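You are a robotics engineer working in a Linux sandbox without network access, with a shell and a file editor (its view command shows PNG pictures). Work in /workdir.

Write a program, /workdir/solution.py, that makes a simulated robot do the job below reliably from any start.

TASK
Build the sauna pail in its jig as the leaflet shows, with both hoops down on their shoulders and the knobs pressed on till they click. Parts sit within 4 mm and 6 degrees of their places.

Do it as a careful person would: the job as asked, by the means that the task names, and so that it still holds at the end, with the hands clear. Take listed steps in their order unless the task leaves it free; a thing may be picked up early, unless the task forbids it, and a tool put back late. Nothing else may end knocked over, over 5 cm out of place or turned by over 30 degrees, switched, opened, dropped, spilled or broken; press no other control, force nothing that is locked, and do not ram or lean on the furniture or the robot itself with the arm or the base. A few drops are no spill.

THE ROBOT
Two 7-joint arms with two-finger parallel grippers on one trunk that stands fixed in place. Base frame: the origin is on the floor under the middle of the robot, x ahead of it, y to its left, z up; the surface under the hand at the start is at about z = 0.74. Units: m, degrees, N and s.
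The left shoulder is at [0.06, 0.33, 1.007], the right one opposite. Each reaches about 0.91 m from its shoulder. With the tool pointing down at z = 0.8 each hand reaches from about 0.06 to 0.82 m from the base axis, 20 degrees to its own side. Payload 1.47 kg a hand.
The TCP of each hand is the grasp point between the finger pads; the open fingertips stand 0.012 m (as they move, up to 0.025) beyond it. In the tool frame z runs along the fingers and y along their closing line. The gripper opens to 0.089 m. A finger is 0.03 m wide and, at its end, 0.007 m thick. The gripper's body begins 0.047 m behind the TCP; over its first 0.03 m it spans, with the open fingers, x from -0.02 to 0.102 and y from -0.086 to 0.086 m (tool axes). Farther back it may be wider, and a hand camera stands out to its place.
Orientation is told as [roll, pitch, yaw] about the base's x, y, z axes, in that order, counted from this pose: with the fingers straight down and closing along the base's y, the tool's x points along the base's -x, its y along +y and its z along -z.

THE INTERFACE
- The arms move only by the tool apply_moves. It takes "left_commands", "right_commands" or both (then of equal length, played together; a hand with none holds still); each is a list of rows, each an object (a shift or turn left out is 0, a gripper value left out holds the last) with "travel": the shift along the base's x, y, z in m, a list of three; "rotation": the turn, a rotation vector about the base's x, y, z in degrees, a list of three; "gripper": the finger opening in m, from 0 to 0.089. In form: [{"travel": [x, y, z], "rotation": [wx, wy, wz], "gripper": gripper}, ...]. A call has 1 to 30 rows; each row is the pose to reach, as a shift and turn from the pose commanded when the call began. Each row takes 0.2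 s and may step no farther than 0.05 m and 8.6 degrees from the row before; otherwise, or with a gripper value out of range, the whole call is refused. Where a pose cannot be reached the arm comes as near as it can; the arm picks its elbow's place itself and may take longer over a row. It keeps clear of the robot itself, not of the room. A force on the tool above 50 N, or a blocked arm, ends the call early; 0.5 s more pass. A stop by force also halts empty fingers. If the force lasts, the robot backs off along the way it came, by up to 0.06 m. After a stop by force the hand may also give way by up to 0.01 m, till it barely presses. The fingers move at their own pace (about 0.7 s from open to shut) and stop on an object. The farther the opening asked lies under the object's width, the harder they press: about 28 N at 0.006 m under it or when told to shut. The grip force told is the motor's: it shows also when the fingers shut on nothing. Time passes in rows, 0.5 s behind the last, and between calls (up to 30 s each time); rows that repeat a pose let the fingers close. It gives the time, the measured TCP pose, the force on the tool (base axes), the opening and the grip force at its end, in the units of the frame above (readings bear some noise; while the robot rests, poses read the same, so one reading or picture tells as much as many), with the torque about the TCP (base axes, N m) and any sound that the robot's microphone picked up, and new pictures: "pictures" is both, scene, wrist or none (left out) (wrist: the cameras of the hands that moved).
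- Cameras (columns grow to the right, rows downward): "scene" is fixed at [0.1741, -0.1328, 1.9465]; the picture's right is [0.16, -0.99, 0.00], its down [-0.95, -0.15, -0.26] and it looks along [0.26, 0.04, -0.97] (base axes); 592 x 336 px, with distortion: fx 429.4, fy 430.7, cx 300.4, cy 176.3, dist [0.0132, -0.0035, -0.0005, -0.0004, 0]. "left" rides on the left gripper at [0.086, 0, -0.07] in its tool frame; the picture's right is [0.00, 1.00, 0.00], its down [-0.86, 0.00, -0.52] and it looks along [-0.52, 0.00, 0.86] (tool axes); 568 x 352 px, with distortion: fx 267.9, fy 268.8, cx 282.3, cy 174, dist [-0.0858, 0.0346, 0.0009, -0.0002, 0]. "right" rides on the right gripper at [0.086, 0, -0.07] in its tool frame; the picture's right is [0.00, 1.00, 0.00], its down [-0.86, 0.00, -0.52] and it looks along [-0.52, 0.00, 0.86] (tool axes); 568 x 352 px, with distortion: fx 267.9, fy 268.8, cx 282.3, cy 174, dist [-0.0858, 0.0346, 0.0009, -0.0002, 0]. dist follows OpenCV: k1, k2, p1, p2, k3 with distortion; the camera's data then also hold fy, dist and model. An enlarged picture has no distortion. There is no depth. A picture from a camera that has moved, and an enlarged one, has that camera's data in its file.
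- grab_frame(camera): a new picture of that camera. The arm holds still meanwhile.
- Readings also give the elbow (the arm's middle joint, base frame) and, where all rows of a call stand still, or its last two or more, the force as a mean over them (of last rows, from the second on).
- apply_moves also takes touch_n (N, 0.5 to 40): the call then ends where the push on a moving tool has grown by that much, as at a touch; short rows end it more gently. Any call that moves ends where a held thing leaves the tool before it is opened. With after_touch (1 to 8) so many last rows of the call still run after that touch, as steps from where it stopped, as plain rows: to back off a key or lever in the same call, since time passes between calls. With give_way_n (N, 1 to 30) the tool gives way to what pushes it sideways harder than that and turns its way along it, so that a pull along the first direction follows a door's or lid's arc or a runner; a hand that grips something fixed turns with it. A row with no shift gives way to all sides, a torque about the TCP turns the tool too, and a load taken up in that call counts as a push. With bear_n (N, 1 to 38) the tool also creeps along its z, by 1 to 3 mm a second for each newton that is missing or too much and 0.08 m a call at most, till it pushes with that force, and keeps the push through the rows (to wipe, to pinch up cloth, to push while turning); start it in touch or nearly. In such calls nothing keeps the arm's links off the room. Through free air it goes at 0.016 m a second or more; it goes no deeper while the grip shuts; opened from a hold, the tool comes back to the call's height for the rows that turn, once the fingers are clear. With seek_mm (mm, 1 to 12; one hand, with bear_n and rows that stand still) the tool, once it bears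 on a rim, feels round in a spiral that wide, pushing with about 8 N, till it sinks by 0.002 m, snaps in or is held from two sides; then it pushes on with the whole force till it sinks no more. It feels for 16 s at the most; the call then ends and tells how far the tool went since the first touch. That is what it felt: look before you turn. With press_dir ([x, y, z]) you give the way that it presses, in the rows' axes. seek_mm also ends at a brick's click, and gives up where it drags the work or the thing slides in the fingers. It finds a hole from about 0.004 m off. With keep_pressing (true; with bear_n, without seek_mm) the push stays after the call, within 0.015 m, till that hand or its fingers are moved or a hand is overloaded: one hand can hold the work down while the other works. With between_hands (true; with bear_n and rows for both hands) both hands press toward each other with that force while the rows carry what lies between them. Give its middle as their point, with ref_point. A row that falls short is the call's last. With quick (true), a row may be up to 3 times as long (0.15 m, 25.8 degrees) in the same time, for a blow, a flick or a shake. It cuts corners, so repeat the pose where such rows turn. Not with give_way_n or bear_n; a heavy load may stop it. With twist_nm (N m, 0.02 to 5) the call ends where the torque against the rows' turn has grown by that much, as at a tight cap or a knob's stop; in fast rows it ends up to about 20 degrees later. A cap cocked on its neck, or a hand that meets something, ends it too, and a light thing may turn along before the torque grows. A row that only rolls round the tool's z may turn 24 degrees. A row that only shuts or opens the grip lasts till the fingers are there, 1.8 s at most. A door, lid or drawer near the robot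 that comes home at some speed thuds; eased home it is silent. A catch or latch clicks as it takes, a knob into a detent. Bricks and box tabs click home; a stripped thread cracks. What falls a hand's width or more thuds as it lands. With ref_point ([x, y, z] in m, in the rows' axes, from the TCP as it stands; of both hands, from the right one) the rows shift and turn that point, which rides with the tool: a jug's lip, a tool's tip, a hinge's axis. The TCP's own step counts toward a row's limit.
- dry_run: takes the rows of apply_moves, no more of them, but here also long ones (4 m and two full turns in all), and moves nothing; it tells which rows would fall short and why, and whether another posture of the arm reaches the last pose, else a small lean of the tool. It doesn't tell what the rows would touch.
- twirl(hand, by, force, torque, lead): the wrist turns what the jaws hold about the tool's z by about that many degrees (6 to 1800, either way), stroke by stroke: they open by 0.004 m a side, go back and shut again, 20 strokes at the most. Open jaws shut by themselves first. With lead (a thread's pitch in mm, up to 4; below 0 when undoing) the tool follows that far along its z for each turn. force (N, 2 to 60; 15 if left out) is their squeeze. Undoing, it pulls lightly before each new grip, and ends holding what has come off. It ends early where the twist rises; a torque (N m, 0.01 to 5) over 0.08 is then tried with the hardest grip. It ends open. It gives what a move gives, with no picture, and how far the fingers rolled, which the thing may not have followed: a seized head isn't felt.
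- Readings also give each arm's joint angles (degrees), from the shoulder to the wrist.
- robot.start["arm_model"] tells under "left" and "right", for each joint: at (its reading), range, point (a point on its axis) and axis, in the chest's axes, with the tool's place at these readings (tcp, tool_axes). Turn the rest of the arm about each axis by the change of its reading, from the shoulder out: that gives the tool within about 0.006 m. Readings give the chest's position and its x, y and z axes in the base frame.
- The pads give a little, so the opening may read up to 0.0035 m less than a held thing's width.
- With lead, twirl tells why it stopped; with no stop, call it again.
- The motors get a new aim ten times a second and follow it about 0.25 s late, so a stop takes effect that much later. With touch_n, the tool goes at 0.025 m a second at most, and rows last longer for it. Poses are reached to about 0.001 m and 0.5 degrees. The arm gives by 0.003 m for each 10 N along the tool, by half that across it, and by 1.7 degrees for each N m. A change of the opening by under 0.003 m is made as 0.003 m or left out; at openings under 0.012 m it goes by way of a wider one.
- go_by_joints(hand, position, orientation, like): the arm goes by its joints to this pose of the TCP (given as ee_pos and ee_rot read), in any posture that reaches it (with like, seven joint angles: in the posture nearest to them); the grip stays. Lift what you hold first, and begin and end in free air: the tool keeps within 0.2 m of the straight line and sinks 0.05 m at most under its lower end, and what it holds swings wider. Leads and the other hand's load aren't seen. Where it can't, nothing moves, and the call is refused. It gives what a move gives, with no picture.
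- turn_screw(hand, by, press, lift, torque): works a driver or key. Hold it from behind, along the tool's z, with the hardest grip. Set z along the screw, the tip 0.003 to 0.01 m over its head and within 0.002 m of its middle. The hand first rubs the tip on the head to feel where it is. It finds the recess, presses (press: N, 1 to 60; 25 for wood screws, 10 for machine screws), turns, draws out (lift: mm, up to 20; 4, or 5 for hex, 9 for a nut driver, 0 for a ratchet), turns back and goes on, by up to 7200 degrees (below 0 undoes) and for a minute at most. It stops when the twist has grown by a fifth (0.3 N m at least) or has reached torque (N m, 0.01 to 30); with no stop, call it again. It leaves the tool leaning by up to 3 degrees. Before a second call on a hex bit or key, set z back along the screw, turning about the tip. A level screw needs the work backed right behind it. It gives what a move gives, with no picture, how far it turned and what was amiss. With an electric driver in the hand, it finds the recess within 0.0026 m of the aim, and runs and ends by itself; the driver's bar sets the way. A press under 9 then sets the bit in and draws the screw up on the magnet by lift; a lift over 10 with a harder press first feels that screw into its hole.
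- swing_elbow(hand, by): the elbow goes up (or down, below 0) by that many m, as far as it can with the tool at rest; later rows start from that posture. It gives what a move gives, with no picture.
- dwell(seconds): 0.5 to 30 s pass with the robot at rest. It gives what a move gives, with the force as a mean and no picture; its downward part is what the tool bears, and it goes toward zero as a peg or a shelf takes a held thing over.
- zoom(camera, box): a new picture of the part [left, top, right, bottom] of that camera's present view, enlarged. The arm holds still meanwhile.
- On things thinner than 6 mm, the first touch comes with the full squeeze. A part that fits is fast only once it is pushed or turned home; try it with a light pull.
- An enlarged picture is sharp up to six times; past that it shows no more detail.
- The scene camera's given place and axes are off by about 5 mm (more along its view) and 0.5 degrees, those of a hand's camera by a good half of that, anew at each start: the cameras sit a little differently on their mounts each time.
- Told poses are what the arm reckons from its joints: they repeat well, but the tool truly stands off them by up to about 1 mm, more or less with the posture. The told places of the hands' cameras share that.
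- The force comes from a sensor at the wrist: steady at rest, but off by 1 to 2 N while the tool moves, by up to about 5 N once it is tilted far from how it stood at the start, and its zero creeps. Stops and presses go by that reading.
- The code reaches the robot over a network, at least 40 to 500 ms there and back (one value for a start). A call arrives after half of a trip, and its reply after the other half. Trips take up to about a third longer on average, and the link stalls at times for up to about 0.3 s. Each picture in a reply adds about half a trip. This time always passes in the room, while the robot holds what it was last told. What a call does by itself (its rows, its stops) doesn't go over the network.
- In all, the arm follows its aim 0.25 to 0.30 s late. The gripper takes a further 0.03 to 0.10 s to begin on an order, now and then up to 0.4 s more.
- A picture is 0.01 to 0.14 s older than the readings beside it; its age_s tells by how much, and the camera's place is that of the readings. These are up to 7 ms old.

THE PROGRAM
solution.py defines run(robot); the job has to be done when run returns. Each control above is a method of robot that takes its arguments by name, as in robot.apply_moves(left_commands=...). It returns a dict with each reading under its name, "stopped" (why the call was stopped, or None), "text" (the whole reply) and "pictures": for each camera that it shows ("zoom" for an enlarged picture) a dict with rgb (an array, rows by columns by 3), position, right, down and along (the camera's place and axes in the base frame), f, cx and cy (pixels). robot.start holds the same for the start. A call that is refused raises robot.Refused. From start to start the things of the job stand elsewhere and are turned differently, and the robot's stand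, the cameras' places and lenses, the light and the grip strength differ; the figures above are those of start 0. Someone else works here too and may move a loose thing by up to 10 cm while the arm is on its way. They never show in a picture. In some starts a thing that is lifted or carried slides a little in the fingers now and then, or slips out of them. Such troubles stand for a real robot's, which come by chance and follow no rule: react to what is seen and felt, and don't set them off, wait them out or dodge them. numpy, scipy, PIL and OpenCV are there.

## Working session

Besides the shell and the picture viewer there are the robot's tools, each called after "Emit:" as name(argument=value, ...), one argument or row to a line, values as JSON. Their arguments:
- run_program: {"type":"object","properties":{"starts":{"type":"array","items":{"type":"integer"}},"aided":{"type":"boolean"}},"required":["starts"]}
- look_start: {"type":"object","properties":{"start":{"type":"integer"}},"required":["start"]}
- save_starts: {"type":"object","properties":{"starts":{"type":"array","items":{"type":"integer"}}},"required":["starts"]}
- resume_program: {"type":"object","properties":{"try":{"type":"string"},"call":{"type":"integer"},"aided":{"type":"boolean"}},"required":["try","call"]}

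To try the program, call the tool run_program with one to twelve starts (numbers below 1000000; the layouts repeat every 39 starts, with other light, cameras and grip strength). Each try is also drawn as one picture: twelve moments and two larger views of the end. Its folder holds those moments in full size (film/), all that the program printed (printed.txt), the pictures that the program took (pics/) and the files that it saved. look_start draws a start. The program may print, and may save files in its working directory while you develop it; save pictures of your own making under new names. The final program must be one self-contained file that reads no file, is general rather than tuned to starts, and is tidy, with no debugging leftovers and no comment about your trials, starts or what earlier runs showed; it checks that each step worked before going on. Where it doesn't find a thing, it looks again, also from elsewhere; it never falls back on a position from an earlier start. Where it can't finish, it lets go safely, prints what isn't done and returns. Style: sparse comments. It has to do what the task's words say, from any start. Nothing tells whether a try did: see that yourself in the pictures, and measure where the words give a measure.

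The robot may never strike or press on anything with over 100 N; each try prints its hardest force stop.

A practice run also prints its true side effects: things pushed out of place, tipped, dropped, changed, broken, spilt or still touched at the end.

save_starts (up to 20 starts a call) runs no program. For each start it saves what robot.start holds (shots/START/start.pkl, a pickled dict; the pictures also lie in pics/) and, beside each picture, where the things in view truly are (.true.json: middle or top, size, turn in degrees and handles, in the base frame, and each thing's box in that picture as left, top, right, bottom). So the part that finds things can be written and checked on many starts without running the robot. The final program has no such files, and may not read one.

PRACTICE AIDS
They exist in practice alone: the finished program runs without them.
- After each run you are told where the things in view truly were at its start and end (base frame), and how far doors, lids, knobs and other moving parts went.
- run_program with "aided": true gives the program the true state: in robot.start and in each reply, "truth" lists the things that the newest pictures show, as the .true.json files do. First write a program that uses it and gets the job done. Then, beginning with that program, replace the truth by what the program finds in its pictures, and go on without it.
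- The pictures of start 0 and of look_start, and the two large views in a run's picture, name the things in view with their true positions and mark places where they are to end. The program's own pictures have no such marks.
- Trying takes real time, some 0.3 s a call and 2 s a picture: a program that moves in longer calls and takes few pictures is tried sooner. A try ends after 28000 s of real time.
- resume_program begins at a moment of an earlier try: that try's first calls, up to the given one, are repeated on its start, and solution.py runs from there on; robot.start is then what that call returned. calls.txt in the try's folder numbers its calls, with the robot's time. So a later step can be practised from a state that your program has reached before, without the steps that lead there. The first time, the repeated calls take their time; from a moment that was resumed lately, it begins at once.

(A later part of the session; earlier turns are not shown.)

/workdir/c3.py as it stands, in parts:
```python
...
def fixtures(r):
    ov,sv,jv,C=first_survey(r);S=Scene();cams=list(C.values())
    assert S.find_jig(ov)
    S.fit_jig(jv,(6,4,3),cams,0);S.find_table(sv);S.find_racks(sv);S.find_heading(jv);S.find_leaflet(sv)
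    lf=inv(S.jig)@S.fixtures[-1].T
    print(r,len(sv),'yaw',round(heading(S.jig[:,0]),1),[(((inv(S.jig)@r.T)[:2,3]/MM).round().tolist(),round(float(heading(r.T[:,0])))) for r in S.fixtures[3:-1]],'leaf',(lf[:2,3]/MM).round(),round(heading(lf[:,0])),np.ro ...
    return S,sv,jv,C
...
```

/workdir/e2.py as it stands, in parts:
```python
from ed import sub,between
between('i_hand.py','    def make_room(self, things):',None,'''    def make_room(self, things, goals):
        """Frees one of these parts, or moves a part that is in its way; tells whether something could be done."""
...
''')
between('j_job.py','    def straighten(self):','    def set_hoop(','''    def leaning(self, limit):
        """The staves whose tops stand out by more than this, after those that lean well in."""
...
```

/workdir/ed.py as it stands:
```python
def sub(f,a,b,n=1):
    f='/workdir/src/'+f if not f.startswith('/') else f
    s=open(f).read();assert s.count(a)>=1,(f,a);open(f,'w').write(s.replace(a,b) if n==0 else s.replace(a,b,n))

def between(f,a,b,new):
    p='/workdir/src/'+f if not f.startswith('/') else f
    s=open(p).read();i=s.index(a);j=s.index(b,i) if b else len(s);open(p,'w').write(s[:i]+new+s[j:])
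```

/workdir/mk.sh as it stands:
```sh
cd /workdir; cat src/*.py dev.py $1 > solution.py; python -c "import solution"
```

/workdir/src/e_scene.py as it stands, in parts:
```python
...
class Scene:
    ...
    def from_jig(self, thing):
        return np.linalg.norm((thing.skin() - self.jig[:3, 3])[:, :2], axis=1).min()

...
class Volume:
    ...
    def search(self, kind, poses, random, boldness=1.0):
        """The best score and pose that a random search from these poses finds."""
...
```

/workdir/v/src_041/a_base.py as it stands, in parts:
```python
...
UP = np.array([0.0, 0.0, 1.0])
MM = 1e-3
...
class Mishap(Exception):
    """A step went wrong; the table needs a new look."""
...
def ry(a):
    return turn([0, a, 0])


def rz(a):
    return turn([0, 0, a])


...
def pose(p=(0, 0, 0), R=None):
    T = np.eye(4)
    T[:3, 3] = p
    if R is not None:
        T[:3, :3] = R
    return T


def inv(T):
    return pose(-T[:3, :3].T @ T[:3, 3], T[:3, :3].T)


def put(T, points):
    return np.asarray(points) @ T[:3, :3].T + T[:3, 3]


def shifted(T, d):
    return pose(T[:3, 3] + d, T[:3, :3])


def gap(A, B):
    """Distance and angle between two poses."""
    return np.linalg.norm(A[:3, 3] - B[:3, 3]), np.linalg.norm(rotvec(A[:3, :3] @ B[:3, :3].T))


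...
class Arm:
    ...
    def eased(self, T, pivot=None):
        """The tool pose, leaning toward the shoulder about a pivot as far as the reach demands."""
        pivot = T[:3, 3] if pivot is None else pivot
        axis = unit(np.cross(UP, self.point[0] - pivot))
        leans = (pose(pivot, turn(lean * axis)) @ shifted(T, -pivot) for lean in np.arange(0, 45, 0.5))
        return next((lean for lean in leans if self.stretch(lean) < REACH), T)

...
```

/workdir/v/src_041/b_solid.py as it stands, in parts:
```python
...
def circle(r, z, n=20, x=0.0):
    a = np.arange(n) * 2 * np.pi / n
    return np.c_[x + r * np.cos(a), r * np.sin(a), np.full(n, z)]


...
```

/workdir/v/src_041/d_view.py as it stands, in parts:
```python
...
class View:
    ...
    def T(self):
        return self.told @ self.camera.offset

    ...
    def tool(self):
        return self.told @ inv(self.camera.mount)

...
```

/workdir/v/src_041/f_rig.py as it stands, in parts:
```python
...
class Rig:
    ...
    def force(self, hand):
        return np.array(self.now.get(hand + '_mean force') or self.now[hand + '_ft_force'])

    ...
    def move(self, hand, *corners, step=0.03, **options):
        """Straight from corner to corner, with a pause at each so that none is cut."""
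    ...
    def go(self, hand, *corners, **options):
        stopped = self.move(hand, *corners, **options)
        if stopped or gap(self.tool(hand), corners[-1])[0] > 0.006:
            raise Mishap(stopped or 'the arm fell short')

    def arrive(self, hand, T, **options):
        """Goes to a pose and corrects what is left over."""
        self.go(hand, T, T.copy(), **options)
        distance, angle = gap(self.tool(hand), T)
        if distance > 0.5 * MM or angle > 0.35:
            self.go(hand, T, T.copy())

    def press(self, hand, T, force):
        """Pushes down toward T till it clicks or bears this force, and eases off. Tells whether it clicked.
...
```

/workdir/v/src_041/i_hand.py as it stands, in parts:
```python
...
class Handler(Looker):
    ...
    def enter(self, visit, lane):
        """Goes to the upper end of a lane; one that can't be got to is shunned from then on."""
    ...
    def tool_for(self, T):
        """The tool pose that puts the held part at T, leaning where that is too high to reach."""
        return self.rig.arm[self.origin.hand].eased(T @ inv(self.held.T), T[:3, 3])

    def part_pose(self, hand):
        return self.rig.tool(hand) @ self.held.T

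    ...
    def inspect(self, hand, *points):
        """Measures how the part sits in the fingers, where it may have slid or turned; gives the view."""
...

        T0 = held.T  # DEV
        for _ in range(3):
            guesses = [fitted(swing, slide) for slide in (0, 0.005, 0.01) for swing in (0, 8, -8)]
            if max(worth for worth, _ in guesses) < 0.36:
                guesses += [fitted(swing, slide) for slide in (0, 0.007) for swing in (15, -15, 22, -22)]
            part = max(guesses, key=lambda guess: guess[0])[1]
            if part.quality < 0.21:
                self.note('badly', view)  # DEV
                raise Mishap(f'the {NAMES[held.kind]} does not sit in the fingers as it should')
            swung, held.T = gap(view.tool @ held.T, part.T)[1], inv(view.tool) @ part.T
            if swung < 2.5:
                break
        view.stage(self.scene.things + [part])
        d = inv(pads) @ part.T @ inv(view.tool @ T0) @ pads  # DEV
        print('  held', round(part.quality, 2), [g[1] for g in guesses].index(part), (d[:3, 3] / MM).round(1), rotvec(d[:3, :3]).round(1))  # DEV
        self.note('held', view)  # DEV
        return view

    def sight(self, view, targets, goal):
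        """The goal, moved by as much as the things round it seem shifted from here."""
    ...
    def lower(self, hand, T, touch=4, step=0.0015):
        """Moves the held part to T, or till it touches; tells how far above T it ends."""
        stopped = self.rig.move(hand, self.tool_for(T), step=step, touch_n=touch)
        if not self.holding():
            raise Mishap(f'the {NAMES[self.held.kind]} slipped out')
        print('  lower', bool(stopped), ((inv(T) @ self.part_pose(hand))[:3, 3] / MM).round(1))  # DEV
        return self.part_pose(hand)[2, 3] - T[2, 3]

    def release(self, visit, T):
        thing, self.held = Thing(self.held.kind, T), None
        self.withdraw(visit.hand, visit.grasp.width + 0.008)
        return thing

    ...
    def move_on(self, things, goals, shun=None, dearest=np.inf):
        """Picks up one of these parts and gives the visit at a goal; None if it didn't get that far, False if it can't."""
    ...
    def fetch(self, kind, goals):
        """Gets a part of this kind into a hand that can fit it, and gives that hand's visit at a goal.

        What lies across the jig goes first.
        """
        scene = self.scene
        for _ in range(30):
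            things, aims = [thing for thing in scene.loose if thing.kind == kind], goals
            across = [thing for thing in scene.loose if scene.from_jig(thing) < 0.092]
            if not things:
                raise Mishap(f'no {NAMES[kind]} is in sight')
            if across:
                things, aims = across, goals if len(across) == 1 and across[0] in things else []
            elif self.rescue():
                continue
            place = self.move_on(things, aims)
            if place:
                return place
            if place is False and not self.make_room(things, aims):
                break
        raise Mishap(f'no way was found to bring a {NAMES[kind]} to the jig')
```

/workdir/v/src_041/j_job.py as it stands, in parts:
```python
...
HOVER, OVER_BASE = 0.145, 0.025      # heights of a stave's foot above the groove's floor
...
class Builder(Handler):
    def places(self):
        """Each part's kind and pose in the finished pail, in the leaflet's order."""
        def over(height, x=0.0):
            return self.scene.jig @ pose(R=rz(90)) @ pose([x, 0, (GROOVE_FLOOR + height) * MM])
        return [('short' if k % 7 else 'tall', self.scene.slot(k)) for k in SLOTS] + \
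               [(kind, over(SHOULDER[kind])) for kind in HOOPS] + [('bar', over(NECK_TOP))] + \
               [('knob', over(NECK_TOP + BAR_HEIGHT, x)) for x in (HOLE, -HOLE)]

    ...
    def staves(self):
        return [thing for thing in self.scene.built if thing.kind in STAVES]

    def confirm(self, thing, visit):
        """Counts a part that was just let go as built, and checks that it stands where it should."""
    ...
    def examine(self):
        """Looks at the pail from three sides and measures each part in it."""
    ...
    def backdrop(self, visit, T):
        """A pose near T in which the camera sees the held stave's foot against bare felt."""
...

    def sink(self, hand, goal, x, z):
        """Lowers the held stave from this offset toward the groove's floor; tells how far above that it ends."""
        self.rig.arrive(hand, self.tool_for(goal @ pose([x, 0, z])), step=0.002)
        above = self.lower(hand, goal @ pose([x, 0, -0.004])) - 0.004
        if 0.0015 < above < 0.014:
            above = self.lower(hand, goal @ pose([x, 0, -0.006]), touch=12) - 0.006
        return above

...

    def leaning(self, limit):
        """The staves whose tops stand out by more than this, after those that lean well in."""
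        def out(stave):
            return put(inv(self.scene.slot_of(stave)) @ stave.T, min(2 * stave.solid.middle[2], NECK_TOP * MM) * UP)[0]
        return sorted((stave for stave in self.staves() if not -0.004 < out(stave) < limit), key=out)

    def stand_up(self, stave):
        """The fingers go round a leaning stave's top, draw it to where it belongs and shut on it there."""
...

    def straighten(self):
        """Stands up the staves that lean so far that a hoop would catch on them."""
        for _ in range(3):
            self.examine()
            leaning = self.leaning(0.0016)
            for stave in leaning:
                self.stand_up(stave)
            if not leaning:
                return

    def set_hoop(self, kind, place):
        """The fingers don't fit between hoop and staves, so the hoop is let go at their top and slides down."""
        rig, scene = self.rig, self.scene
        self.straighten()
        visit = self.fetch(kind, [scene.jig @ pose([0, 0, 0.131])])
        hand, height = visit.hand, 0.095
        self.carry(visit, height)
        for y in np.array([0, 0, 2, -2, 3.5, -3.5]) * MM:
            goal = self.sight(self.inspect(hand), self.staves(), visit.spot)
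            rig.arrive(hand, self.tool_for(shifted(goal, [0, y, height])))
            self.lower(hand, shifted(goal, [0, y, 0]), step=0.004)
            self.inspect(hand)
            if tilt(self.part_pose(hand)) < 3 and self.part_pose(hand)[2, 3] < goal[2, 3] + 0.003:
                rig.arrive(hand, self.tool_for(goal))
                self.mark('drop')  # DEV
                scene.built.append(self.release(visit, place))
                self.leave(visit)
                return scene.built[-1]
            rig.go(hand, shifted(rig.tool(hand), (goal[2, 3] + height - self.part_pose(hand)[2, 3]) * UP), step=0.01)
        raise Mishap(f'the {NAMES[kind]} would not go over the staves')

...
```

```bash
cd /workdir && python - <<'EOF'
import glob,re
for f in sorted(glob.glob('runs/0[2-4]*/dev.txt')):
    L=open(f).read().splitlines();cur=''
    for i,l in enumerate(L):
        m=re.search(r'@(\d+)  (\w+) stops (\d)',l)
        if m: cur=m.groups()
        m=re.match(r'  lower True \[(.*)\]',l)
        if m and cur and cur[1] in('tall','short') and cur[2]=='0':
            z=float(m.group(1).split()[2])
            if 5.5<z<18.5 and '342' not in f: print(f[5:-8],cur,l,'|',L[i+1][:60])
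EOF
cat > x9.py <<'EOF'

RESUME=('043_start342',147)
def MAIN(b):
    S,rig=b.scene,b.rig
    kind,place=b.places()[1]
    visit=b.fetch(kind,[place]);hand=visit.hand
    b.enter(visit,visit.loaded)
    outside=b.backdrop(visit,place@pose(HOVER*UP));rig.go(hand,b.tool_for(shifted(outside,0.09*UP)))
    for rep in range(2):
        rig.go(hand,b.tool_for(outside),step=0.015)
        goal=b.sight(b.inspect(hand,put(place,circle(45,20)*MM)),S.fixtures[:2],place)
        g=goal
        rig.arrive(hand,b.tool_for(shifted(g,HOVER*UP)),step=0.015)
        rig.arrive(hand,b.tool_for(shifted(g,0.027*UP)),step=0.01)
        a=b.lower(hand,shifted(g,-0.004*UP))-0.004
        print('FIRST above',round(a/MM,1),rig.force(hand))
        if a>0.002:
            rig.press(hand,b.tool_for(shifted(g,-0.002*UP)),38)
            a=b.lower(hand,shifted(goal,-0.004*UP))-0.004
            r=rig.robot.grab_frame(camera=hand)
            print('PRESSED above',round(a/MM,1),rig.force(hand),[(t['centre'],t['tilt'],t['yaw']) for t in r['truth'] if 'tall' in t['name'] and t['centre'][1]<0])
        for z in (0.004,0.008,0.012,0.016,0.03):
            rig.move(hand,b.tool_for(shifted(goal,z*UP)),step=0.002);print('UP',z,rig.force(hand))
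        rig.go(hand,b.tool_for(shifted(goal,HOVER*UP)),step=0.015)
EOF
sh mk.sh x9.py
```

```text
022_start59 ('325', 'short', '0')   lower True [-0.3 -1.1  6.4] | @346 stock stock 8 built; missing [] []
023_start122 ('385', 'short', '0')   lower True [-0.4 -0.3  6.7] |   lower True [-0.2 -0.5  8.6]
023_start122 ('385', 'short', '0')   lower True [-0.2 -0.5  8.6] |   placed 0.44 [-1.2 -0.  -0.2] [-0.5  0.2 -0.8]
023_start130 ('281', 'short', '0')   lower True [ 0.2 -0.2  6.7] | @309 stock stock 3 built; missing [] []
024_start173 ('681', 'short', '0')   lower True [ 0.1 -0.   6.3] |   lower False [ 0.1 -2.7  8.1]
024_start186 ('263', 'short', '0')   lower True [ 0.6 -1.   5.7] |   lower False [ 0.8 -0.9  7.7]
029_start221 ('765', 'short', '0')   lower True [-0.3  0.6 11.8] |   held 0.64 0 [-0.1 -0.   0.5] [-0.4  0.   0. ]
029_start221 ('765', 'short', '0')   lower True [-0.4  0.  11.2] |   held 0.64 0 [-0.4  0.   0.3] [-0.1  0.2 -0.1]
029_start221 ('765', 'short', '0')   lower True [-0.1  0.2 11.1] | Looking again: a stave would not go in.
029_start221 ('765', 'short', '0')   lower True [-0.5 -0.6  6.1] | @813 stock stock 9 built; missing [] [('short', [0.641, -0.3
030_start270 ('292', 'short', '0')   lower True [ 0.3 -0.9  7.6] |   lower True [ 0.3 -0.6  9.7]
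030_start270 ('292', 'short', '0')   lower True [ 0.3 -0.6  9.7] |   placed 0.4 [-0.4  0.6  0.1] [ 0.5  0.4 -0.1]
038_start277 ('183', 'short', '0')   lower True [-0.1 -0.2  9. ] |   lower True [ 0.1  1.2 10.8]
038_start277 ('183', 'short', '0')   lower True [ 0.1  1.2 10.8] |   placed 0.57 [-0.2 -0.7  0.3] [1.2 0.4 0.2]
038_start277 ('519', 'short', '0')   lower True [-1.  -0.1  6.8] |   lower True [-1.9  0.1  8.5]
038_start277 ('519', 'short', '0')   lower True [-1.9  0.1  8.5] |   placed 0.42 [-0.3  0.  -0.4] [0.1 0.3 0.5]
038_start280 ('501', 'short', '0')   lower True [0.5 0.1 6. ] |   held 0.6 0 [ 0.3  0.1 -0.4] [ 0.7  0.  -0.2]
041_start329 ('211', 'short', '0')   lower True [-0.8 -0.4  5.8] |   lower False [ 0.1 -0.6  7.8]
042_start335 ('944', 'short', '0')   lower True [ 0.4 -1.4  5.9] |   lower False [-1.7 -0.9  8.2]
042_start335 ('1148', 'short', '0')   lower True [-0.8 -0.3  5.6] |   lower False [-1.5  0.1  7.6]
043_start340 ('363', 'short', '0')   lower True [0.2 0.2 6. ] |   lower False [0.6 2.9 7.6]
043_start341 ('115', 'tall', '0')   lower True [-0.1  0.3 15.7] |   lower True [ 0.3  1.1 17.7]
043_start341 ('115', 'tall', '0')   lower True [ 0.3  1.1 17.7] |   lower True [ 0.2  0.  21.1]
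043_start341 ('366', 'short', '0')   lower True [-0.1  0.5  5.7] |   lower False [0.7 2.  7.5]
```

Emit:
resume_program(
  try="043_start342",
  call=147,
  aided=true,
)

```text
start 342: the program ran to its end; ended at 412 s after 64 calls; force stops 0; side effects: stave is still touched; picture: runs/046_start342/film.png
truly, at the start (base frame, m): tall brown stave middle [0.48, -0.246, 0.839], turned -39.0 degrees; short pale stave middle [0.559, 0.106, 0.802], turned -118.0 degrees; short pale stave middle [0.589, -0.23, 0.802], turned -56.0 degrees; short pale stave middle [0.247, -0.215, 0.802], turned -58.0 degrees; short pale stave middle [0.249, 0.046, 0.802], turned -77.0 degrees; short pale stave middle [0.265, -0.376, 0.802], turned 100.0 degrees; short pale stave middle [0.403, -0.214, 0.802], turned -133.0 degrees; tall brown stave middle [0.592, -0.039, 0.839], turned -149.0 degrees; short pale stave middle [0.323, -0.04, 0.802], turned 161.0 degrees; short pale stave middle [0.603, 0.188, 0.802], turned -153.0 degrees; short pale stave middle [0.295, -0.101, 0.749], turned 8.0 degrees; short pale stave middle [0.355, 0.246, 0.802], turned 119.0 degrees; short pale stave middle [0.323, 0.109, 0.802], turned -105.0 degrees; short pale stave middle [0.242, 0.278, 0.802], turned -21.0 degrees; wide copper hoop middle [0.536, 0.373, 0.748], turned 24.0 degrees; narrow copper hoop middle [0.401, -0.448, 0.748], turned 86.0 degrees
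truly, at the end (base frame, m): tall brown stave middle [0.429, 0.096, 0.85], turned 90.0 degrees; short pale stave middle [0.559, 0.106, 0.802], turned -118.0 degrees; short pale stave middle [0.589, -0.23, 0.802], turned -56.0 degrees; short pale stave middle [0.247, -0.215, 0.802], turned -58.0 degrees; short pale stave middle [0.249, 0.046, 0.802], turned -77.0 degrees; short pale stave middle [0.265, -0.376, 0.802], turned 100.0 degrees; short pale stave middle [0.403, -0.214, 0.802], turned -133.0 degrees; tall brown stave middle [0.431, -0.053, 1.009], turned -91.0 degrees; short pale stave middle [0.323, -0.04, 0.802], turned 161.0 degrees; short pale stave middle [0.603, 0.188, 0.802], turned -153.0 degrees; short pale stave middle [0.57, -0.359, 0.749], turned 45.0 degrees; short pale stave middle [0.355, 0.246, 0.802], turned 119.0 degrees; short pale stave middle [0.323, 0.109, 0.802], turned -105.0 degrees; short pale stave middle [0.242, 0.278, 0.802], turned -21.0 degrees; wide copper hoop middle [0.536, 0.373, 0.748], turned 24.0 degrees; narrow copper hoop middle [0.401, -0.448, 0.748], turned 86.0 degrees
[]
UP 0.03 [ 0.1  0.2 -0.7]
clock 411.4 cpu 3 MB 190
```

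```bash
cd /workdir && cut -c1-160 runs/046_start342/dev.txt | head -70; grep -n -A22 "@115" runs/043_start341/dev.txt | cut -c1-150
```

```text
@147  tall stops 0 left [ 0.592 -0.038  0.839] tilt 0 tool 0 0 w 9 0.0 0.0 0.0 to [ 0.43  -0.047  0.75 ]
  pick 0.52 2.94 [0.0009 0.1722]
  grip 0.0096 [ 0.02  0.29 -0.41] [0.0006 0.2417]
  held 0.58 0 [-0.9 -0.4  0.9] [ 0.4 -0.3 -0.1]
  target 0.57 [-2.1 -0.2  0. ]
  lower True [ 1.5 -0.1 15.7]
FIRST above 11.7 [0.  0.  0.4]
    [ 0.2 -0.6 13.7] [-0.1 -0.1  0.4] 0.0096 None
    [-0.3 -0.8 13.6] [-0.2 -1.   2.7] 0.0096 None
    [ 0.4 -0.2 13.5] [-0.1 -0.8  6.5] 0.0096 None
    [ 0.1 -1.2 13.6] [-1.  -1.1  9.1] 0.0096 None
    [ 0.3 -0.8 13.4] [-1.4 -1.  13.1] 0.0096 None
    [ 0.6 -0.7 13.3] [-1.8 -0.9 15.7] 0.0096 None
    [ 0.8 -0.6 13.2] [-0.6 -1.  17.9] 0.0096 None
    [ 1.2 -0.2 12. ] [-0.2 -1.5 20.5] 0.0096 None
    [ 0.7  0.1 10.2] [ 1.5 -2.1 20.3] 0.0096 None
    [ 0.1 -0.3  7.5] [ 1.2 -2.5 20.5] 0.0093 None
    [ 0.  -0.4  5.1] [ 0.7 -2.7 20.5] 0.0093 None
    [0.1 0.2 2.3] [ 0.7 -3.7 19.6] 0.0096 None
    [ 0.1 -0.4  0.5] [ 0.3 -3.1 20.3] 0.0096 None
    [-0.2  0.  -2.3] [ 0.8 -3.4 20.2] 0.0096 None
  lower True [-4.  -1.5  1.9]
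PRESSED above -2.1 [-0.2 -0.7  2.2] [([0.43, -0.05, 0.863], 0, -90.0)]
UP 0.004 [-0.3  0.4  0.7]
UP 0.008 [-0.6 -0.2 -0.7]
UP 0.012 [-0.3 -0.1 -0.4]
UP 0.016 [ 0.1  0.4 -0.4]
UP 0.03 [ 0.2  0.3 -1. ]
  held 0.52 0 [-0.2  0.2 -1.2] [-0.3 -1.  -0.9]
  target 0.37 [-1.5 -0.2  0. ]
  lower True [1.2 1.1 2.7]
FIRST above -1.3 [ 0.3 -0.1  0.8]
UP 0.004 [ 0.2 -0.3  0.7]
UP 0.008 [ 0.   0.  -0.9]
UP 0.012 [-0.1 -0.1 -0.6]
UP 0.016 [ 0.2  0.  -0.7]
UP 0.03 [ 0.1  0.2 -0.7]
10:@115  tall stops 0 right [ 0.603 -0.262  0.839] tilt 0 tool 0 0 w 9 0.0 0.0 0.0 to [ 0.531 -0.099  0.75 ]
11-  pick 0.62 3.0 [0.0008 0.6598]
12-  grip 0.0091 [-0.22  0.03 -0.49] [0.0008 0.3288]
13-  held 0.72 0 [-0.9 -0.3 -0.3] [ 0.5 -0.2  0.3]
14-  target 0.68 [-0.7  0.9 -0. ]
15-  lower False [ 0.9 -0.2  0. ]
16-  lower True [-0.1  0.3 15.7]
17-  lower True [ 0.3  1.1 17.7]
18-  lower True [ 0.2  0.  21.1]
19-  lower True [1.3 0.3 2.9]
20-  placed 0.65 [-0.1  0.6 -0.2] [-0.2  0.2  0.2]
21-@153  short stops 0 right [ 0.347 -0.339  0.802] tilt 0 tool 20 20 w 12 0.1 1.8 1.3 to [0.56  0.032 0.75 ]
22-  pick 0.78 2.88 [0.0001 0.3644]
23-  grip 0.011 [-0.2   0.22 -0.2 ] [0.0002 0.1985]
24-  held 0.56 0 [0.4 0.6 0.5] [0.1 0.1 0.6]
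25-  target 0.58 [ 0.3 -0.2 -0. ]
26-  lower False [ 0.2 -0.7  0.2]
27-  lower True [ 0.5 -0.4  3.6]
28-  placed 0.36 [0.2 0.3 0.2] [-0.6  0.3 -0.7]
29-@183  short stops 0 right [ 0.362 -0.04   0.802] tilt 0 tool 20 20 w 12 0.1 1.0 0.7 to [ 0.56  -0.092  0.75 ]
30-  pick 0.6 1.68 [0.001  0.8864]
31-  grip 0.011 [-0.32  0.31 -0.02] [0.001 0.255]
32-  held 0.67 0 [-0.3  0.  -0.7] [ 0.2 -1.6  0.3]
```

```bash
cd /workdir && python - <<'EOF'
from ed import sub,between
between('j_job.py','    def sink(self','    def leaning(self','''    def sink(self, hand, T, height=OVER_BASE):
        """Lowers the held stave from this height onto the groove's floor at T; tells how far above that it ends."""
        self.rig.arrive(hand, self.tool_for(shifted(T, height * UP)), step=0.002)
        return self.lower(hand, shifted(T, -0.004 * UP)) - 0.004

    def into_groove(self, hand, goal):
        """Tells whether the held stave went down. If it binds on the way, it goes in anew, a little askew.

        If it misses the groove, it feels for the jig's rim and slides off that, against the base.
        """
        above = self.sink(hand, goal)
        for askew in ry(1.5), rz(2), ry(-1.5):
            if 0.005 < above < 0.015:
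                above = self.sink(hand, goal @ pose([0.001, 0, 0], askew))
                self.lower(hand, shifted(goal, above * UP))
        if above > 0.005:
            above = self.sink(hand, goal @ pose([0.003, 0, 0]))
        if above > 0.005:
            above = self.sink(hand, goal @ pose([-0.002, 0, 0]), above + 0.0012)
        return above < 0.005

    def fit_stave(self, kind, place):
        """The stave comes down clear of its neighbours and moves in between them just over the base."""
        rig = self.rig
        sides = [side for side in (1, -1) for thing in self.staves()
                 if 0.02 < side * put(inv(place), thing.T[:3, 3])[1] < 0.04 and gap(place, thing.T)[0] < 0.04]
        visit = self.fetch(kind, [place])
        hand, aside = visit.hand, np.array([0.008 * bool(sides), -0.0015 * sum(sides), 0])
        self.enter(visit, visit.loaded)
        outside = self.backdrop(visit, place @ pose(aside + HOVER * UP))
        rig.go(hand, self.tool_for(shifted(outside, 0.09 * UP)))
        for wide in aside, 1.5 * aside, 2 * aside:
            rig.go(hand, self.tool_for(outside), step=0.015)
            goal = self.sight(self.inspect(hand, put(place, circle(45, 20) * MM)), self.scene.fixtures[:2], place)
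            rig.arrive(hand, self.tool_for(goal @ pose(wide + HOVER * UP)), step=0.015)
            if self.lower(hand, goal @ pose(wide + OVER_BASE * UP), step=0.005) < 0.003:
                rig.move(hand, self.tool_for(goal @ pose(OVER_BASE * UP)), step=0.002, touch_n=2.5)
                if put(inv(goal), self.part_pose(hand)[:3, 3])[0] < 0.003 and self.into_groove(hand, goal):
                    return self.confirm(self.release(visit, place), visit)
                rig.go(hand, self.tool_for(goal @ pose(wide + OVER_BASE * UP)), step=0.004)
            rig.go(hand, self.tool_for(goal @ pose(wide + HOVER * UP)), step=0.01)
        raise Mishap('a stave would not go in')

''')
between('j_job.py','    def straighten(self','    def set_hoop(self','''    def straighten(self):
        """Stands up the staves that lean so far that a hoop would catch on them. What lies against them goes first."""
        for _ in range(4):
            self.examine()
            leaning, across = self.leaning(0.0016), self.scene.across_jig()
            if not leaning:
                return
            if not across or self.move_on(across, []) is False:
                for stave in leaning:
                    self.stand_up(stave)

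''')
sub('i_hand.py',"""            across = [thing for thing in scene.loose if scene.from_jig(thing) < 0.092]
""","""            across = scene.across_jig()
""")
sub('i_hand.py',"""                self.note('badly', view)  # DEV
""","""                self.note('badly', view)  # DEV
                rig.move(hand, rig.arm[hand].eased(shifted(rig.tool(hand), 0.1 * UP)), step=0.01)     # it may hang low
""")
EOF
cat src/e_scene.py
```

```text
# ---------------------------------------------------------------- finding things

KIT = {'short': 12, 'tall': 2, 'wide': 1, 'narrow': 1, 'bar': 1, 'knob': 2}
STAVES, HOOPS = ('short', 'tall'), ('wide', 'narrow')
FREE = (5, 5, 5, 6, 6, 6)
VOXEL = 0.004
HALF_TURNS = (np.eye(3), rz(180), rx(180), ry(180))


def top_view(views, points, colour):
    """The mean odds of a colour at these points, over the views that have them in sight."""
    total, count = np.zeros(points.shape[:-1]).ravel(), 0.05
    for view in views:
        v, u, _, seen = view.pixels(points.reshape(-1, 3))
        total, count = total + view.odds[colour][v, u] / 255 * seen, count + seen
    return (total / count).reshape(points.shape[:-1]).astype(np.float32)


def nearest_views(thing, views, count):
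    points = thing.skin()[::20]
    worth = [view.shows(thing, points).mean() * np.sqrt(view.f[0]) / np.linalg.norm(view.T[:3, 3] - thing.middle)
             for view in views]
    return [views[i] for i in np.argsort(worth)[::-1][:count] if worth[i] > 0]


def flipped(thing, R):
    middle = thing.solid.middle
    return Thing(thing.kind, thing.T @ pose(middle - R @ middle, R))


def frame_about(axis):
    """A rotation whose z is this axis and whose x points as far up as it can."""
    y = unit(np.cross(axis, UP) + [1e-6, 0, 0])
    return np.array([np.cross(y, axis), y, axis]).T


def tilt(T):
    return np.degrees(np.arccos(np.clip(T[2, 2], -1, 1)))


def lowest(T, solid):
    return put(T, solid.corners)[:, 2].min()


def levelled(T):
    return pose(T[:3, 3], rz(heading(T[:2, 0] + [T[1, 1], -T[0, 1]])))


def fits(thing, place, within=3.0):
    """Whether a part sits in a place of the pail, to so many mm; a hoop's whole rim has to be down."""
    T, middle = inv(place) @ thing.T, thing.solid.middle
    off = np.linalg.norm(put(T, middle) - middle) / MM
    if thing.kind in HOOPS:
        return off < within and T[2, 3] / MM + HOOP_RADIUS[thing.kind] * np.radians(tilt(T)) < within + 0.5
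    yaw = 0 if thing.kind == 'knob' else wrap(heading(T[:, 0]), 180 if thing.kind == 'bar' else 360)
    return off < within and max(tilt(T), abs(yaw)) < 1.5 * within


def best_fit(kind, starts, views, leeway, favour=0.02):
    """The best of the fits from these poses, with some favour for the first."""
    guesses = [Thing(kind, T) for T in starts]
    for guess in guesses:
        guess.quality = refine([guess], views, leeway, (3, 2, 1), guess.T)
    return max(guesses, key=lambda guess: guess.quality + favour * (guess is guesses[0]))


class Scene:
    """Where the jig, the racks, the leaflet, the table and the parts are."""

    def __init__(self):
        self.outline = None
        self.fixtures, self.built, self.loose = [], [], []
        self.blocked, self.noticed = [], []
        self.random = np.random.default_rng(1)

    @property
    def things(self):
        return self.fixtures + self.built + self.loose

    @property
    def jig(self):
        return self.fixtures[0].T

    @property
    def table(self):
        return self.jig[2, 3]

    def slot(self, k):
        return self.jig @ pose(R=rz(90 + k * PITCH)) @ pose(np.array([APOTHEM, 0, GROOVE_FLOOR]) * MM)

    def slot_of(self, stave):
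        return self.slot(round((heading(put(inv(self.jig), stave.T[:3, 3])) - 90) / PITCH))

    def variant(self, loose, built=None):
        """The scene as it would be with other parts."""
        scene = copy.copy(self)
        scene.loose, scene.built = loose, built or self.built
        return scene

    def stage(self, views):
        return [view.stage(self.things) for view in views]

    def find_jig(self, views):
        """A pale disc in a brown ring."""
        points = grid((0.1, 0.95), (-0.6, 0.6), TABLE + 0.029, 0.004)
        r = np.hypot(*np.mgrid[-25:26, -25:26]) * 4
        disc, ring = (np.float32(mask / mask.sum()) for mask in (r < 64, (r > 73) & (r < 98)))
        score = np.minimum(cv2.filter2D(top_view(views, points, PALE), -1, disc),
                           cv2.filter2D(top_view(views, points, BROWN), -1, ring))
        if score.max() < 0.45:
            return False
        self.fixtures = [Thing(kind, pose([*points.reshape(-1, 3)[score.argmax(), :2], TABLE])) for kind in JIG]
        self.fit_jig(views, (12, 8, 5), (), 0)
        return True

    def fit_jig(self, views, reaches, cameras, yaw=3):
        fitted = [thing for thing in self.fixtures if thing.kind in ('base', 'rim', 'rack')]
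        quality = refine(fitted, self.stage(views), (10, 10, 0, 0, 0, yaw), reaches, self.jig, cameras, 100)
        self.fixtures[2].T = self.jig
        return quality

    def find_racks(self, views):
        """Long brown blocks near the jig, with felt around them."""
        step, (x, y) = 0.004, self.jig[:2, 3]
        points = grid((x - 0.36, x + 0.36), (y - 0.5, y + 0.5), self.table + 0.02, step)
        brown = (top_view(views, points, BROWN) - top_view(views, points, FELT))
        brown *= np.linalg.norm(points[..., :2] - (x, y), axis=-1) > 0.108
        cells = np.stack(np.mgrid[-48:49, -48:49], -1) * step
        yaws, scores = np.arange(-90, 90, 2.0), []
        for yaw in yaws:
            out = (np.abs(cells @ rz(yaw)[:2, :2]) - SOLIDS['rack'].corners.max(0)[:2]).max(-1)
            block, border = (mask / mask.sum() for mask in (out < 0, (out > 0.004) & (out < 0.025)))
            scores.append(cv2.filter2D(brown, -1, np.float32(block - 0.7 * border), borderType=0))
        scores = np.array(scores)
        scores *= np.minimum(1, self.inset(points) / 0.03).clip(0)
        for _ in range(2):
            k, i, j = np.unravel_index(scores.argmax(), scores.shape)
            T = pose([*points[i, j, :2], self.table], rz(yaws[k]))
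            if scores[k, i, j] > 0.45:
                racks = [Thing('rack', T @ pose([slide, 0, 0])) for slide in (0, -0.008, 0.008)]
                fits = [refine([rack], self.stage(views), (6, 6, 0, 0, 0, 3), (6, 3, 2)) for rack in racks]
                self.fixtures.append(racks[np.argmax(fits)])
            scores[:, (np.abs(put(inv(T), points)[..., :2]) < (0.3, 0.06)).all(-1)] = 0

    def find_heading(self, views):
        """The base's corners give the jig's heading up to a stave's width; the racks along it tell which one holds."""
        base = self.fixtures[0]
        rough = [heading(thing.T[:, 0]) for thing in self.fixtures if thing.kind == 'rack'] or [0.0]
        turned = [Thing('base', pose(base.T[:3, 3], rz(np.mean(rough) + yaw))) for yaw in np.arange(-12, 13, 4.0)]
        fits = [refine([thing], self.stage(views), (0.5, 0.5, 0, 0, 0, 3), (2, 1.5), thing.T) for thing in turned]
        yaw = np.mean(rough) + wrap(heading(turned[np.argmax(fits)].T[:, 0]) - np.mean(rough), PITCH)
        self.fixtures[:3] = [Thing(kind, pose(base.T[:3, 3], rz(yaw))) for kind in JIG]

    def find_table(self, views):
        points = grid((0.0, 1.3), (-1.2, 1.2), self.table, 0.008)
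        felt = ndimage.binary_opening(top_view(views, points, FELT) > 0.62, iterations=2)
        labels, _ = ndimage.label(felt)
        abreast = np.abs(put(inv(self.jig), points)[..., 0]) < 0.1
        sizes = np.bincount(labels[abreast & felt])
        spots = put(inv(self.jig), points[np.isin(labels, np.flatnonzero(sizes > 0.1 * sizes.max()))])
        low, high = np.percentile(spots[:, :2], [0.3, 99.7], axis=0)
        self.outline = low, high

    def inset(self, points):
        """How far inside the table's edge these points are."""
        spots = put(inv(self.jig), points)[..., :2]
        return np.minimum(spots - self.outline[0], self.outline[1] - spots).min(-1)

    def find_leaflet(self, views):
        """A leaning sheet beyond the jig: white, or brownish in shade."""
        s, t = (a.ravel() for a in np.meshgrid(np.arange(-0.17, 0.6, 0.06), np.arange(-0.27, 0.28, 0.02)))
        points = s[:, None] * SOLIDS['leaflet'].corners[4] * [1, 0, 1] + t[:, None] * [0, 1, 0]
        points[:, 2] = np.maximum(points[:, 2], 0)
        sign = np.where((s > 0) & (np.abs(t) < 0.214), 1.0, -1.5)
        best = self.jig @ pose([0.26, 0, 0])
        for dx, dy, yaw in ((0.02, 0.04, 0), (0.005, 0.01, 4), (0.002, 0.003, 1)):
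            poses = [best @ pose([i * dx, j * dy, 0], rz(k * yaw))
                     for i, j, k in itertools.product(range(-5, 6), range(-5, 6), range(-2, 3) if yaw else [0])]
            spots = np.array([put(T, points) for T in poses])
            best = poses[((top_view(views, spots, PAPER) + top_view(views, spots, BROWN)) @ sign).argmax()]
        self.fixtures.append(Thing('leaflet', best))

    def evidence(self, view):
        """Per pixel, how much better a pale, red or dark thing would account for it than the staged things do."""
        expected = np.array([thing.solid.colour for thing in view.staged] + [FELT], np.uint8)[view.label]
        expected[(view.label < 0) & (self.inset(self.ground(view)) < 0)] = PAPER
        odds = view.odds * np.float32(1 / 255)
        fitting = [odds[FELT], odds[PALE], odds[BROWN] + 0.3 * odds[DARK], odds[RED], odds[DARK] + odds[RED],
                   odds[PAPER] + odds[FELT] + 0.5 * (odds[PALE] + odds[RED] + odds[DARK])]
        fit = np.max([cv2.dilate(np.uint8(expected == c), None) * fitting[c] for c in range(6)], 0)
        fit = np.maximum(fit, odds[FELT])
        gains = [np.log((mine + 0.05) / (fit + 0.05))
                 for mine in (odds[PALE], cv2.dilate(odds[RED], None), odds[DARK] + 0.3 * odds[RED])]
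        return {colour: np.minimum(gain, 2 * gain) for colour, gain in zip((PALE, RED, DARK), gains)}

    def changed(self, view):
        """What in this view isn't as it was thought to be, if anything. Each spot is reported only once."""
        def news(spots, least):
            if self.noticed:
                spots = spots[cKDTree(self.noticed).query(spots)[0] > 0.02]
            self.noticed += list(spots) if len(spots) >= least else []
            return len(spots) >= least

        view.stage(self.things)
        for thing in self.loose:
            felt, hidden = view.felt[view.area(thing)], view.blind[view.label == view.staged.index(thing)].sum()
            if len(felt) > max(hidden, 200 if thing.kind in HOOPS else 40) and felt.mean() > 0.6 and news(thing.middle[None], 1):
                return f'a {NAMES[thing.kind]} is gone'
        ground = self.ground(view)
        bare = (view.label < 0) & ~view.blind & (view.rgb[..., 2] < 235) & (self.inset(ground) > 0.02)
        bare = cv2.erode(np.uint8(bare), None, iterations=4) & (put(inv(self.fixtures[-1].T), ground)[..., 0] < -0.03)
        strange = cv2.erode(bare & np.uint8(view.odds[PALE] // 2 + view.odds[RED] // 2 > 100), None)
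        if news(ground[strange > 0], 150):
            return 'something has turned up'

    def ground(self, view):
        """Where each pixel's ray meets the table's plane."""
        x, y = view.rays((0, 0), view.size)
        ray = np.stack(np.broadcast_arrays(x, y, np.float32(1)), -1) @ view.T[:3, :3].T.astype(np.float32)
        return view.T[:3, 3] + ray * ((self.table - view.T[2, 3]) / np.minimum(ray[..., 2:], -1e-3))

    def volumes(self, views):
        """The mean evidence for each colour in a grid of voxels over the table."""
        origin, shape = self.jig[:3, 3] + [-0.34, -0.66, VOXEL / 2], (175, 330, 52)
        total, count = np.zeros((shape[2], *shape[:2], 3), np.float32), np.full((shape[2], *shape[:2]), 1.5, np.float32)
        i, j = np.indices(shape[:2], np.float32)
        for view in self.stage(views):
            limit = np.where(view.blind, 0, np.minimum(view.depth, 9)).astype(np.float32)
            view.gains = self.evidence(view)
            layers = cv2.merge([*view.gains.values(), limit])
            K = np.array([[view.f[0], 0, view.c[0]], [0, view.f[1], view.c[1]], [0, 0, 1]])
            P = K @ inv(view.T)[:3]
            for k in range(shape[2]):
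                H = np.c_[P[:, 1] * VOXEL, P[:, 0] * VOXEL, P @ [*origin + UP * k * VOXEL, 1]]
                layer = cv2.warpPerspective(layers, H, shape[1::-1], flags=cv2.WARP_INVERSE_MAP | cv2.INTER_NEAREST)
                depth = np.float32(H[2, 0]) * j + np.float32(H[2, 1]) * i + np.float32(H[2, 2])
                seen = (depth > 0.05) & (depth < layer[..., 3])
                total[k] += layer[..., :3] * seen[..., None]
                count[k] += seen
        return {colour: Volume(origin, (total[..., n] / count).transpose(1, 2, 0))
                for n, colour in enumerate((PALE, RED, DARK))}

    def missing(self):
        kinds = [thing.kind for thing in self.built + self.loose]
        return [kind for kind, count in KIT.items() for _ in range(count - kinds.count(kind))]

    def find_parts(self, views):
        """Adds the parts that these views show and that aren't known yet, then reconsiders the doubtful ones."""
        known, tried = list(self.loose), []
        for _ in range(3):
            before = len(self.loose)
            for colour, volume in self.volumes(views).items():
                failures = 0
                while failures < 2 + 3 * any(SOLIDS[kind].colour == colour for kind in self.missing()):
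                    seed = volume.seed()
                    if seed is None:
                        break
                    if any(colour == c and np.linalg.norm(seed - p) < 0.01 for c, p in tried):
                        continue
                    thing = self.part_at(seed, [k for k in KIT if SOLIDS[k].colour == colour], volume, views)
                    if thing:
                        volume.clear(thing)
                        self.loose.append(thing)
                        self.stage(views)
                    else:
                        failures += 1
                        tried.append((colour, seed))
            for thing in self.loose[before:]:
                if tilt(thing.T) > 1 or thing.quality < 0.3:
                    self.reconsider(thing, views)
            if len(self.loose) == before:
                break
        for kind, count in KIT.items():
            rivals = sorted((t for t in self.loose if t.kind == kind), key=lambda t: -(t in known) - t.quality * t.cover)
            for thing in rivals[count - sum(t.kind == kind for t in self.built):]:
                print('surplus', thing.kind, thing.middle.round(3), round(tilt(thing.T)), thing.quality, thing.cover)  # DEV
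                self.loose.remove(thing)

    def from_jig(self, thing):
        return np.linalg.norm((thing.skin() - self.jig[:3, 3])[:, :2], axis=1).min()

    def encircles(self, hoop):
        return np.linalg.norm((hoop.middle - self.jig[:3, 3])[:2]) < 0.015 and hoop.middle[2] < self.table + 0.135

    def cover(self, thing, views):
        """How well the colours in these views bear a part out; pine in the sun comes out white."""
        for view in views:
            view.gains = self.evidence(view.stage([other for other in self.things if other is not thing]))
            view.gains[PALE][view.rgb.min(-1) > 225] = 0.6
        gain, area = np.sum([view.gain(thing) for view in views] + [(0, 1e-9)], 0)
        return gain / area

    def see_through(self, thing, views):
        """The share of a part's pixels that show the felt instead; pale wood in shade passes for brown."""
        felt = [view.felt[view.area(thing)] for view in self.stage(views)]
        return np.concatenate(felt + [[False]]).mean()

    def recheck(self, thing, views):
        """Fits a loose part afresh to some close views."""
        self.stage(views)
        if thing.kind == 'knob':
            self.settle_knob(thing, views)
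        else:
            thing.quality = self.settle(thing, views, (3, 2, 1))
        if thing.kind in STAVES and lowest(thing.T, thing.solid) < self.table - MM:
            self.unsink(thing, views)
        thing.cover = self.cover(thing, views)

    def unsink(self, stave, views):
        """Views from one side tell little of depth, so a stave that seems sunk into the table is laid on it."""
        up = max((stave.T[:3, :3] @ R[2] for R in LYING), key=lambda up: up[2])
        T = pose(stave.middle, turn(np.degrees(np.cross(up, UP)))) @ shifted(stave.T, -stave.middle)
        rise = self.table - lowest(T, stave.solid)
        if up[2] > 0.985 and -0.001 < rise < 0.01:
            stave.T = shifted(T, rise * UP)
            stave.quality = refine([stave], views, (4, 4, 0.2, 0.2, 0.2, 5), (3, 2, 1))

    def settle_knob(self, knob, views):
        """A knob's outline tells whether it lies on its side, and its dark bore whether it stands on its head."""
        def fitted(R):
            T = pose(knob.middle - R @ knob.solid.middle, R)
            guess = Thing('knob', shifted(T, (lowest(knob.T, knob.solid) - lowest(T, knob.solid)) * UP))
            for view in views:
                view.stage([other for other in self.things if other is not knob] + [guess])
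            return refine([guess], views, (5, 5, 1, 0, 0, 12 * (abs(R[2, 2]) < 0.7)), (3, 2, 1, 0.6)), guess.T

        now = fitted(knob.T[:3, :3])
        other = max(map(fitted, [np.eye(3)] + [rz(yaw) @ ry(-90) for yaw in range(0, 360, 30)]), key=lambda fit: fit[0])
        knob.quality, knob.T = other if other[0] > 1.06 * now[0] else now
        if abs(knob.T[2, 2]) > 0.7:
            bore, face = (sample(views[-1].rgb, views[-1].project(knob.middle + circle(r, KNOB_HEIGHT / 2) * MM)[None]).sum(-1)
                          for r in (1.5, 7.5))
            print('  bore', round(np.median(bore) / np.percentile(face, 25), 2))  # DEV
            if (np.median(bore) < 0.7 * np.percentile(face, 25)) != (knob.T[2, 2] < 0):
                knob.quality, knob.T = fitted(knob.T[:3, :3] @ rx(180))

    def follow(self, thing, views):
        """Fits a part that was slid along the table, and may have lagged or turned."""
        guesses = [Thing(thing.kind, pose(thing.middle + [x, y, 0], rz(yaw)) @ shifted(thing.T, -thing.middle))
                   for x, y, yaw in itertools.product((0, 0.008, -0.008), (0, 0.008, -0.008), (0, 9, -9, 18, -18))]
        for view in views:
            view.stage([other for other in self.things if other is not thing])
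        thing.T = max(guesses, key=lambda guess: refine([guess], views, (6, 6, 0.5, 1, 1, 8), (6, 4, 2, 1))).T

    def measure_built(self, views, close=True):
        """Fits each part of the pail to the views, and forgets those that they don't show."""
        for view in self.stage(views) if close else ():
            rim = Thing('rim', self.jig)
            refine([rim], [view.stage([t for t in self.things if t.kind != 'rim'] + [rim])], (1, 1, 0, 0, 0, 0), (2, 1), most=300)
            view.told = self.jig @ inv(rim.T) @ view.told
            view.patches.clear()
        for thing in list(self.built):
            near = nearest_views(thing, self.stage(views), 6)
            for view in near:
                view.stage([other for other in self.things if other is not thing])
            if thing.kind in STAVES:
                leeway, pivot = (0.5, 0.7, 0.7, 1.2, 1.5, 1), self.slot_of(thing) @ pose(0.012 * UP)
                starts = [pivot @ pose(R=ry(lean)) @ pose(-0.012 * UP) for lean in (0, 1.4, -1.4, -3.5, *np.arange(4, 19, 2))]
                best = best_fit(thing.kind, starts[:3], near, leeway)
                if best.quality < 0.25:
                    best = best_fit(thing.kind, [best.T] + starts[3:], near, (1.5, 1, 1, 2, 2, 2), 0.08)
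            elif thing.kind in HOOPS and thing.seated and not close:
                best = thing
            else:
                cocked = [pose(0.007 * UP, turn(rz(yaw) @ [5, 0, 0])) for yaw in range(0, 360, 60) if thing.kind in HOOPS]
                best = best_fit(thing.kind, [thing.T] + [thing.T @ T for T in cocked], near, (1.5, 1.5, 4, 3, 3, 1))
            thing.T, thing.quality = best.T, best.quality
            thing.cover = self.cover(thing, near)
            if self.see_through(thing, near) > 0.04 if thing.kind == 'short' else thing.cover < -0.5:
                print('dropping', thing.kind, thing.quality, thing.cover)  # DEV
                self.built.remove(thing)
        self.stage(views)

    def part_at(self, seed, kinds, volume, views):
        """The part that best accounts for the evidence around this point, if any does."""
        found = [(*volume.search(kind, volume.guesses(kind, seed, self.table, self.random), self.random), kind)
                 for kind in kinds]
        guesses = []
        for score, T, kind in found:
            if score > max(0.2, 0.7 * max(f[0] for f in found)):
                guesses += [Thing(kind, volume.search(kind, flipped(Thing(kind, T), R).T[None], self.random, 0.4)[1])
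                            for R in HALF_TURNS[:4 if kind in STAVES else 1]]
                guesses += self.rest_poses(Thing(kind, T))
        thing = guesses and self.best_of(guesses, views)
        if thing:
            core = put(thing.T, thing.solid.core)
            shared = max((other.solid.distance(put(inv(other.T), core)) < 0).mean() for other in self.things)
            if thing.quality > 0.18 and thing.cover > 0.3 and shared < 0.15 and not self.printed(thing):
                return thing

    def printed(self, thing):
        """Whether this is only a picture on the leaflet, or something behind it."""
        spots = [put(inv(other.T), thing.middle) for other in self.fixtures if other.kind == 'leaflet']
        return any(x > 0.566 * z - 0.008 and abs(y) < 0.24 for x, y, z in spots)

    def rest_poses(self, thing):
        """The ways that a part near this pose could stand or lie."""
        axis, middle = thing.T[:3, 0 if thing.kind == 'bar' else 2], thing.middle
        if thing.kind == 'bar':
            turns = [frame_about(axis) @ ry(-90) @ rx(roll) for roll in (90, 180)]
        elif thing.kind in STAVES and abs(axis[2]) < 0.9:
            turns = [frame_about(way * axis) @ rz(roll) for way in (1, -1) for roll in (0, 180)]
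        else:
            upright = [levelled(flipped(thing, R).T)[:3, :3] for R in HALF_TURNS[2 * (axis[2] < 0):][:2]]
            return [Thing(thing.kind, pose([*(middle - R @ thing.solid.middle)[:2], self.table], R))
                    for R in upright[:1 + (thing.kind in STAVES)]]
        return [Thing(thing.kind, pose(middle - R @ thing.solid.middle, R)) for R in turns]

    def reconsider(self, thing, views):
        """Tries the other ways that a part could lie, given all the rest."""
        self.loose.remove(thing)
        near = self.stage(nearest_views(thing, views, 8))
        for view in near:
            view.gains = self.evidence(view)
        best = self.best_of([Thing(thing.kind, thing.T)] + self.rest_poses(thing), near)
        if thing.kind in STAVES and tilt(best.T) > 20:
            slides = [Thing(best.kind, best.T @ pose(slide * UP)) for slide in (0, -0.025, -0.012, 0.012, 0.025)]
            best = self.best_of(slides, near)
            best = self.best_of([flipped(best, R @ rz(roll)) for R in HALF_TURNS for roll in (0, 90)], near)
            best = self.best_of([Thing(best.kind, best.T @ pose([x, y, 0])) for x, y in
                                 ((0, 0), (0.007, 0), (-0.007, 0), (0, 0.008), (0, -0.008))], near)
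        thing.T, thing.quality, thing.cover = best.T, best.quality, best.cover
        self.loose.append(thing)
        self.stage(views)

    def best_of(self, guesses, views, reaches=(6, 4, 2.5, 1.5)):
        near = nearest_views(guesses[0], views, 8)
        worth = []
        for thing in guesses:
            thing.quality = self.settle(thing, near, reaches)
            gain, area = np.sum([view.gain(thing) for view in near] + [(0, 1e-9)], 0)
            sunk = self.table - lowest(thing.T, thing.solid)
            thing.cover = gain / area
            likely = 0.5 if thing.kind not in STAVES and tilt(thing.T) > 1 else 0.7 if sunk > 0.004 else 1
            worth.append(likely * thing.quality * max(gain, 0))
        return guesses[np.argmax(worth)]

    def settle(self, thing, views, reaches):
        """Fits a loose part to the views; one that all but stands on the table is stood on it."""
        if thing.kind not in STAVES and thing.T[2, 2] < -0.7:
            thing.T = flipped(thing, rx(180)).T
        standing = tilt(thing.T) < 0.5 and abs(thing.T[2, 3] - self.table) < MM
        quality = refine([thing], views, (5, 5, 0.2, 0, 0, 6) if standing else FREE, reaches)
        if tilt(thing.T) < 2.5 and abs(thing.T[2, 3] - self.table) < 0.004:
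            middle, thing.T = thing.middle, levelled(thing.T)
            thing.T[:3, 3] += np.r_[(middle - thing.middle)[:2], self.table - thing.T[2, 3]]
            quality = 1.1 * refine([thing], views, (3, 3, 0.2, 0, 0, 5), reaches[-2:])
        return quality


class Volume:
    """Evidence for one colour, voxel by voxel."""

    def __init__(self, origin, values):
        self.origin, self.values = origin, np.ascontiguousarray(np.maximum(values, -1.5))
        self.cells = np.argwhere(self.values > 0.5)
        self.density = ndimage.uniform_filter(np.maximum(self.values, 0), 3)[tuple(self.cells.T)]

    def seed(self):
        """The densest spot that hasn't been handed out yet."""
        if len(self.cells) and self.density.max() > 0.3:
            cell = self.cells[self.density.argmax()]
            self.density[np.abs(self.cells - cell).max(1) < 5] = 0
            return self.origin + cell * VOXEL

    def clear(self, thing):
        points = put(inv(thing.T), self.origin + self.cells * VOXEL)
        near = np.flatnonzero(np.linalg.norm(points - thing.solid.middle, axis=1) < thing.solid.radius + 0.02)
        distance = thing.solid.distance(points[near])
        self.density[near[distance < 0.008]] = 0
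        self.values[tuple(self.cells[near[distance < 0.003]].T)] = -0.5

    def score(self, points, poses):
        cells = (poses[:, :3, :3] @ points.T + (poses[:, :3, 3] - self.origin)[..., None]) / VOXEL
        cells = np.rint(cells).astype(np.int32).transpose(1, 0, 2)
        values = self.values.take(np.ravel_multi_index(cells, self.values.shape, mode='clip'))
        return np.where(cells[2] < 0, -1.5, values).mean(1)

    def guesses(self, kind, seed, table, random, n=3000):
        """Poses through the seed: a third standing on the table, a third lying flat, a third any way."""
        core = SOLIDS[kind].core
        poses = np.tile(np.eye(4), (n, 1, 1))
        angles = np.c_[random.choice([0, 90, 180], n), np.full(n, 90 * (kind in STAVES)), random.uniform(0, 360, n)]
        angles[::3, :2] = 0
        angles[1::3, :2] = random.uniform(0, 360, (n // 3, 2)) if kind not in HOOPS else random.normal(0, 8, (n // 3, 2))
        poses[:, :3, :3] = Rotation.from_euler('zyz', angles, degrees=True).as_matrix()
        poses[:, :3, 3] = seed - np.einsum('nij,nj->ni', poses[:, :3, :3], core[random.integers(len(core), size=n)])
        poses[::3, 2, 3] = table
        return poses

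    def search(self, kind, poses, random, boldness=1.0):
        """The best score and pose that a random search from these poses finds."""
        solid = SOLIDS[kind]
        scores = self.score(solid.core[::3], poses)
        for size in boldness * np.array([1, 0.8, 0.6, 0.45, 0.3, 0.2, 0.15]):
            parents = np.repeat(poses[np.argsort(scores)[-10:]], 40 if len(poses) > 1 else 400, 0)
            steps = np.tile(np.eye(4), (len(parents), 1, 1))
            angles = random.normal(0, size, (len(parents), 3)) * ([8, 8, 25] if kind in STAVES else [8, 6, 8])
            steps[:, :3, :3] = Rotation.from_rotvec(angles, degrees=True).as_matrix()
            steps[:, :3, 3] = random.normal(0, 0.006 * size, (len(parents), 3))
            steps[:, :3, 3] += solid.middle - steps[:, :3, :3] @ solid.middle
            steps[::40] = np.eye(4)
            poses = parents @ steps
            scores = self.score(solid.core, poses)
        return scores.max(), poses[scores.argmax()]
```

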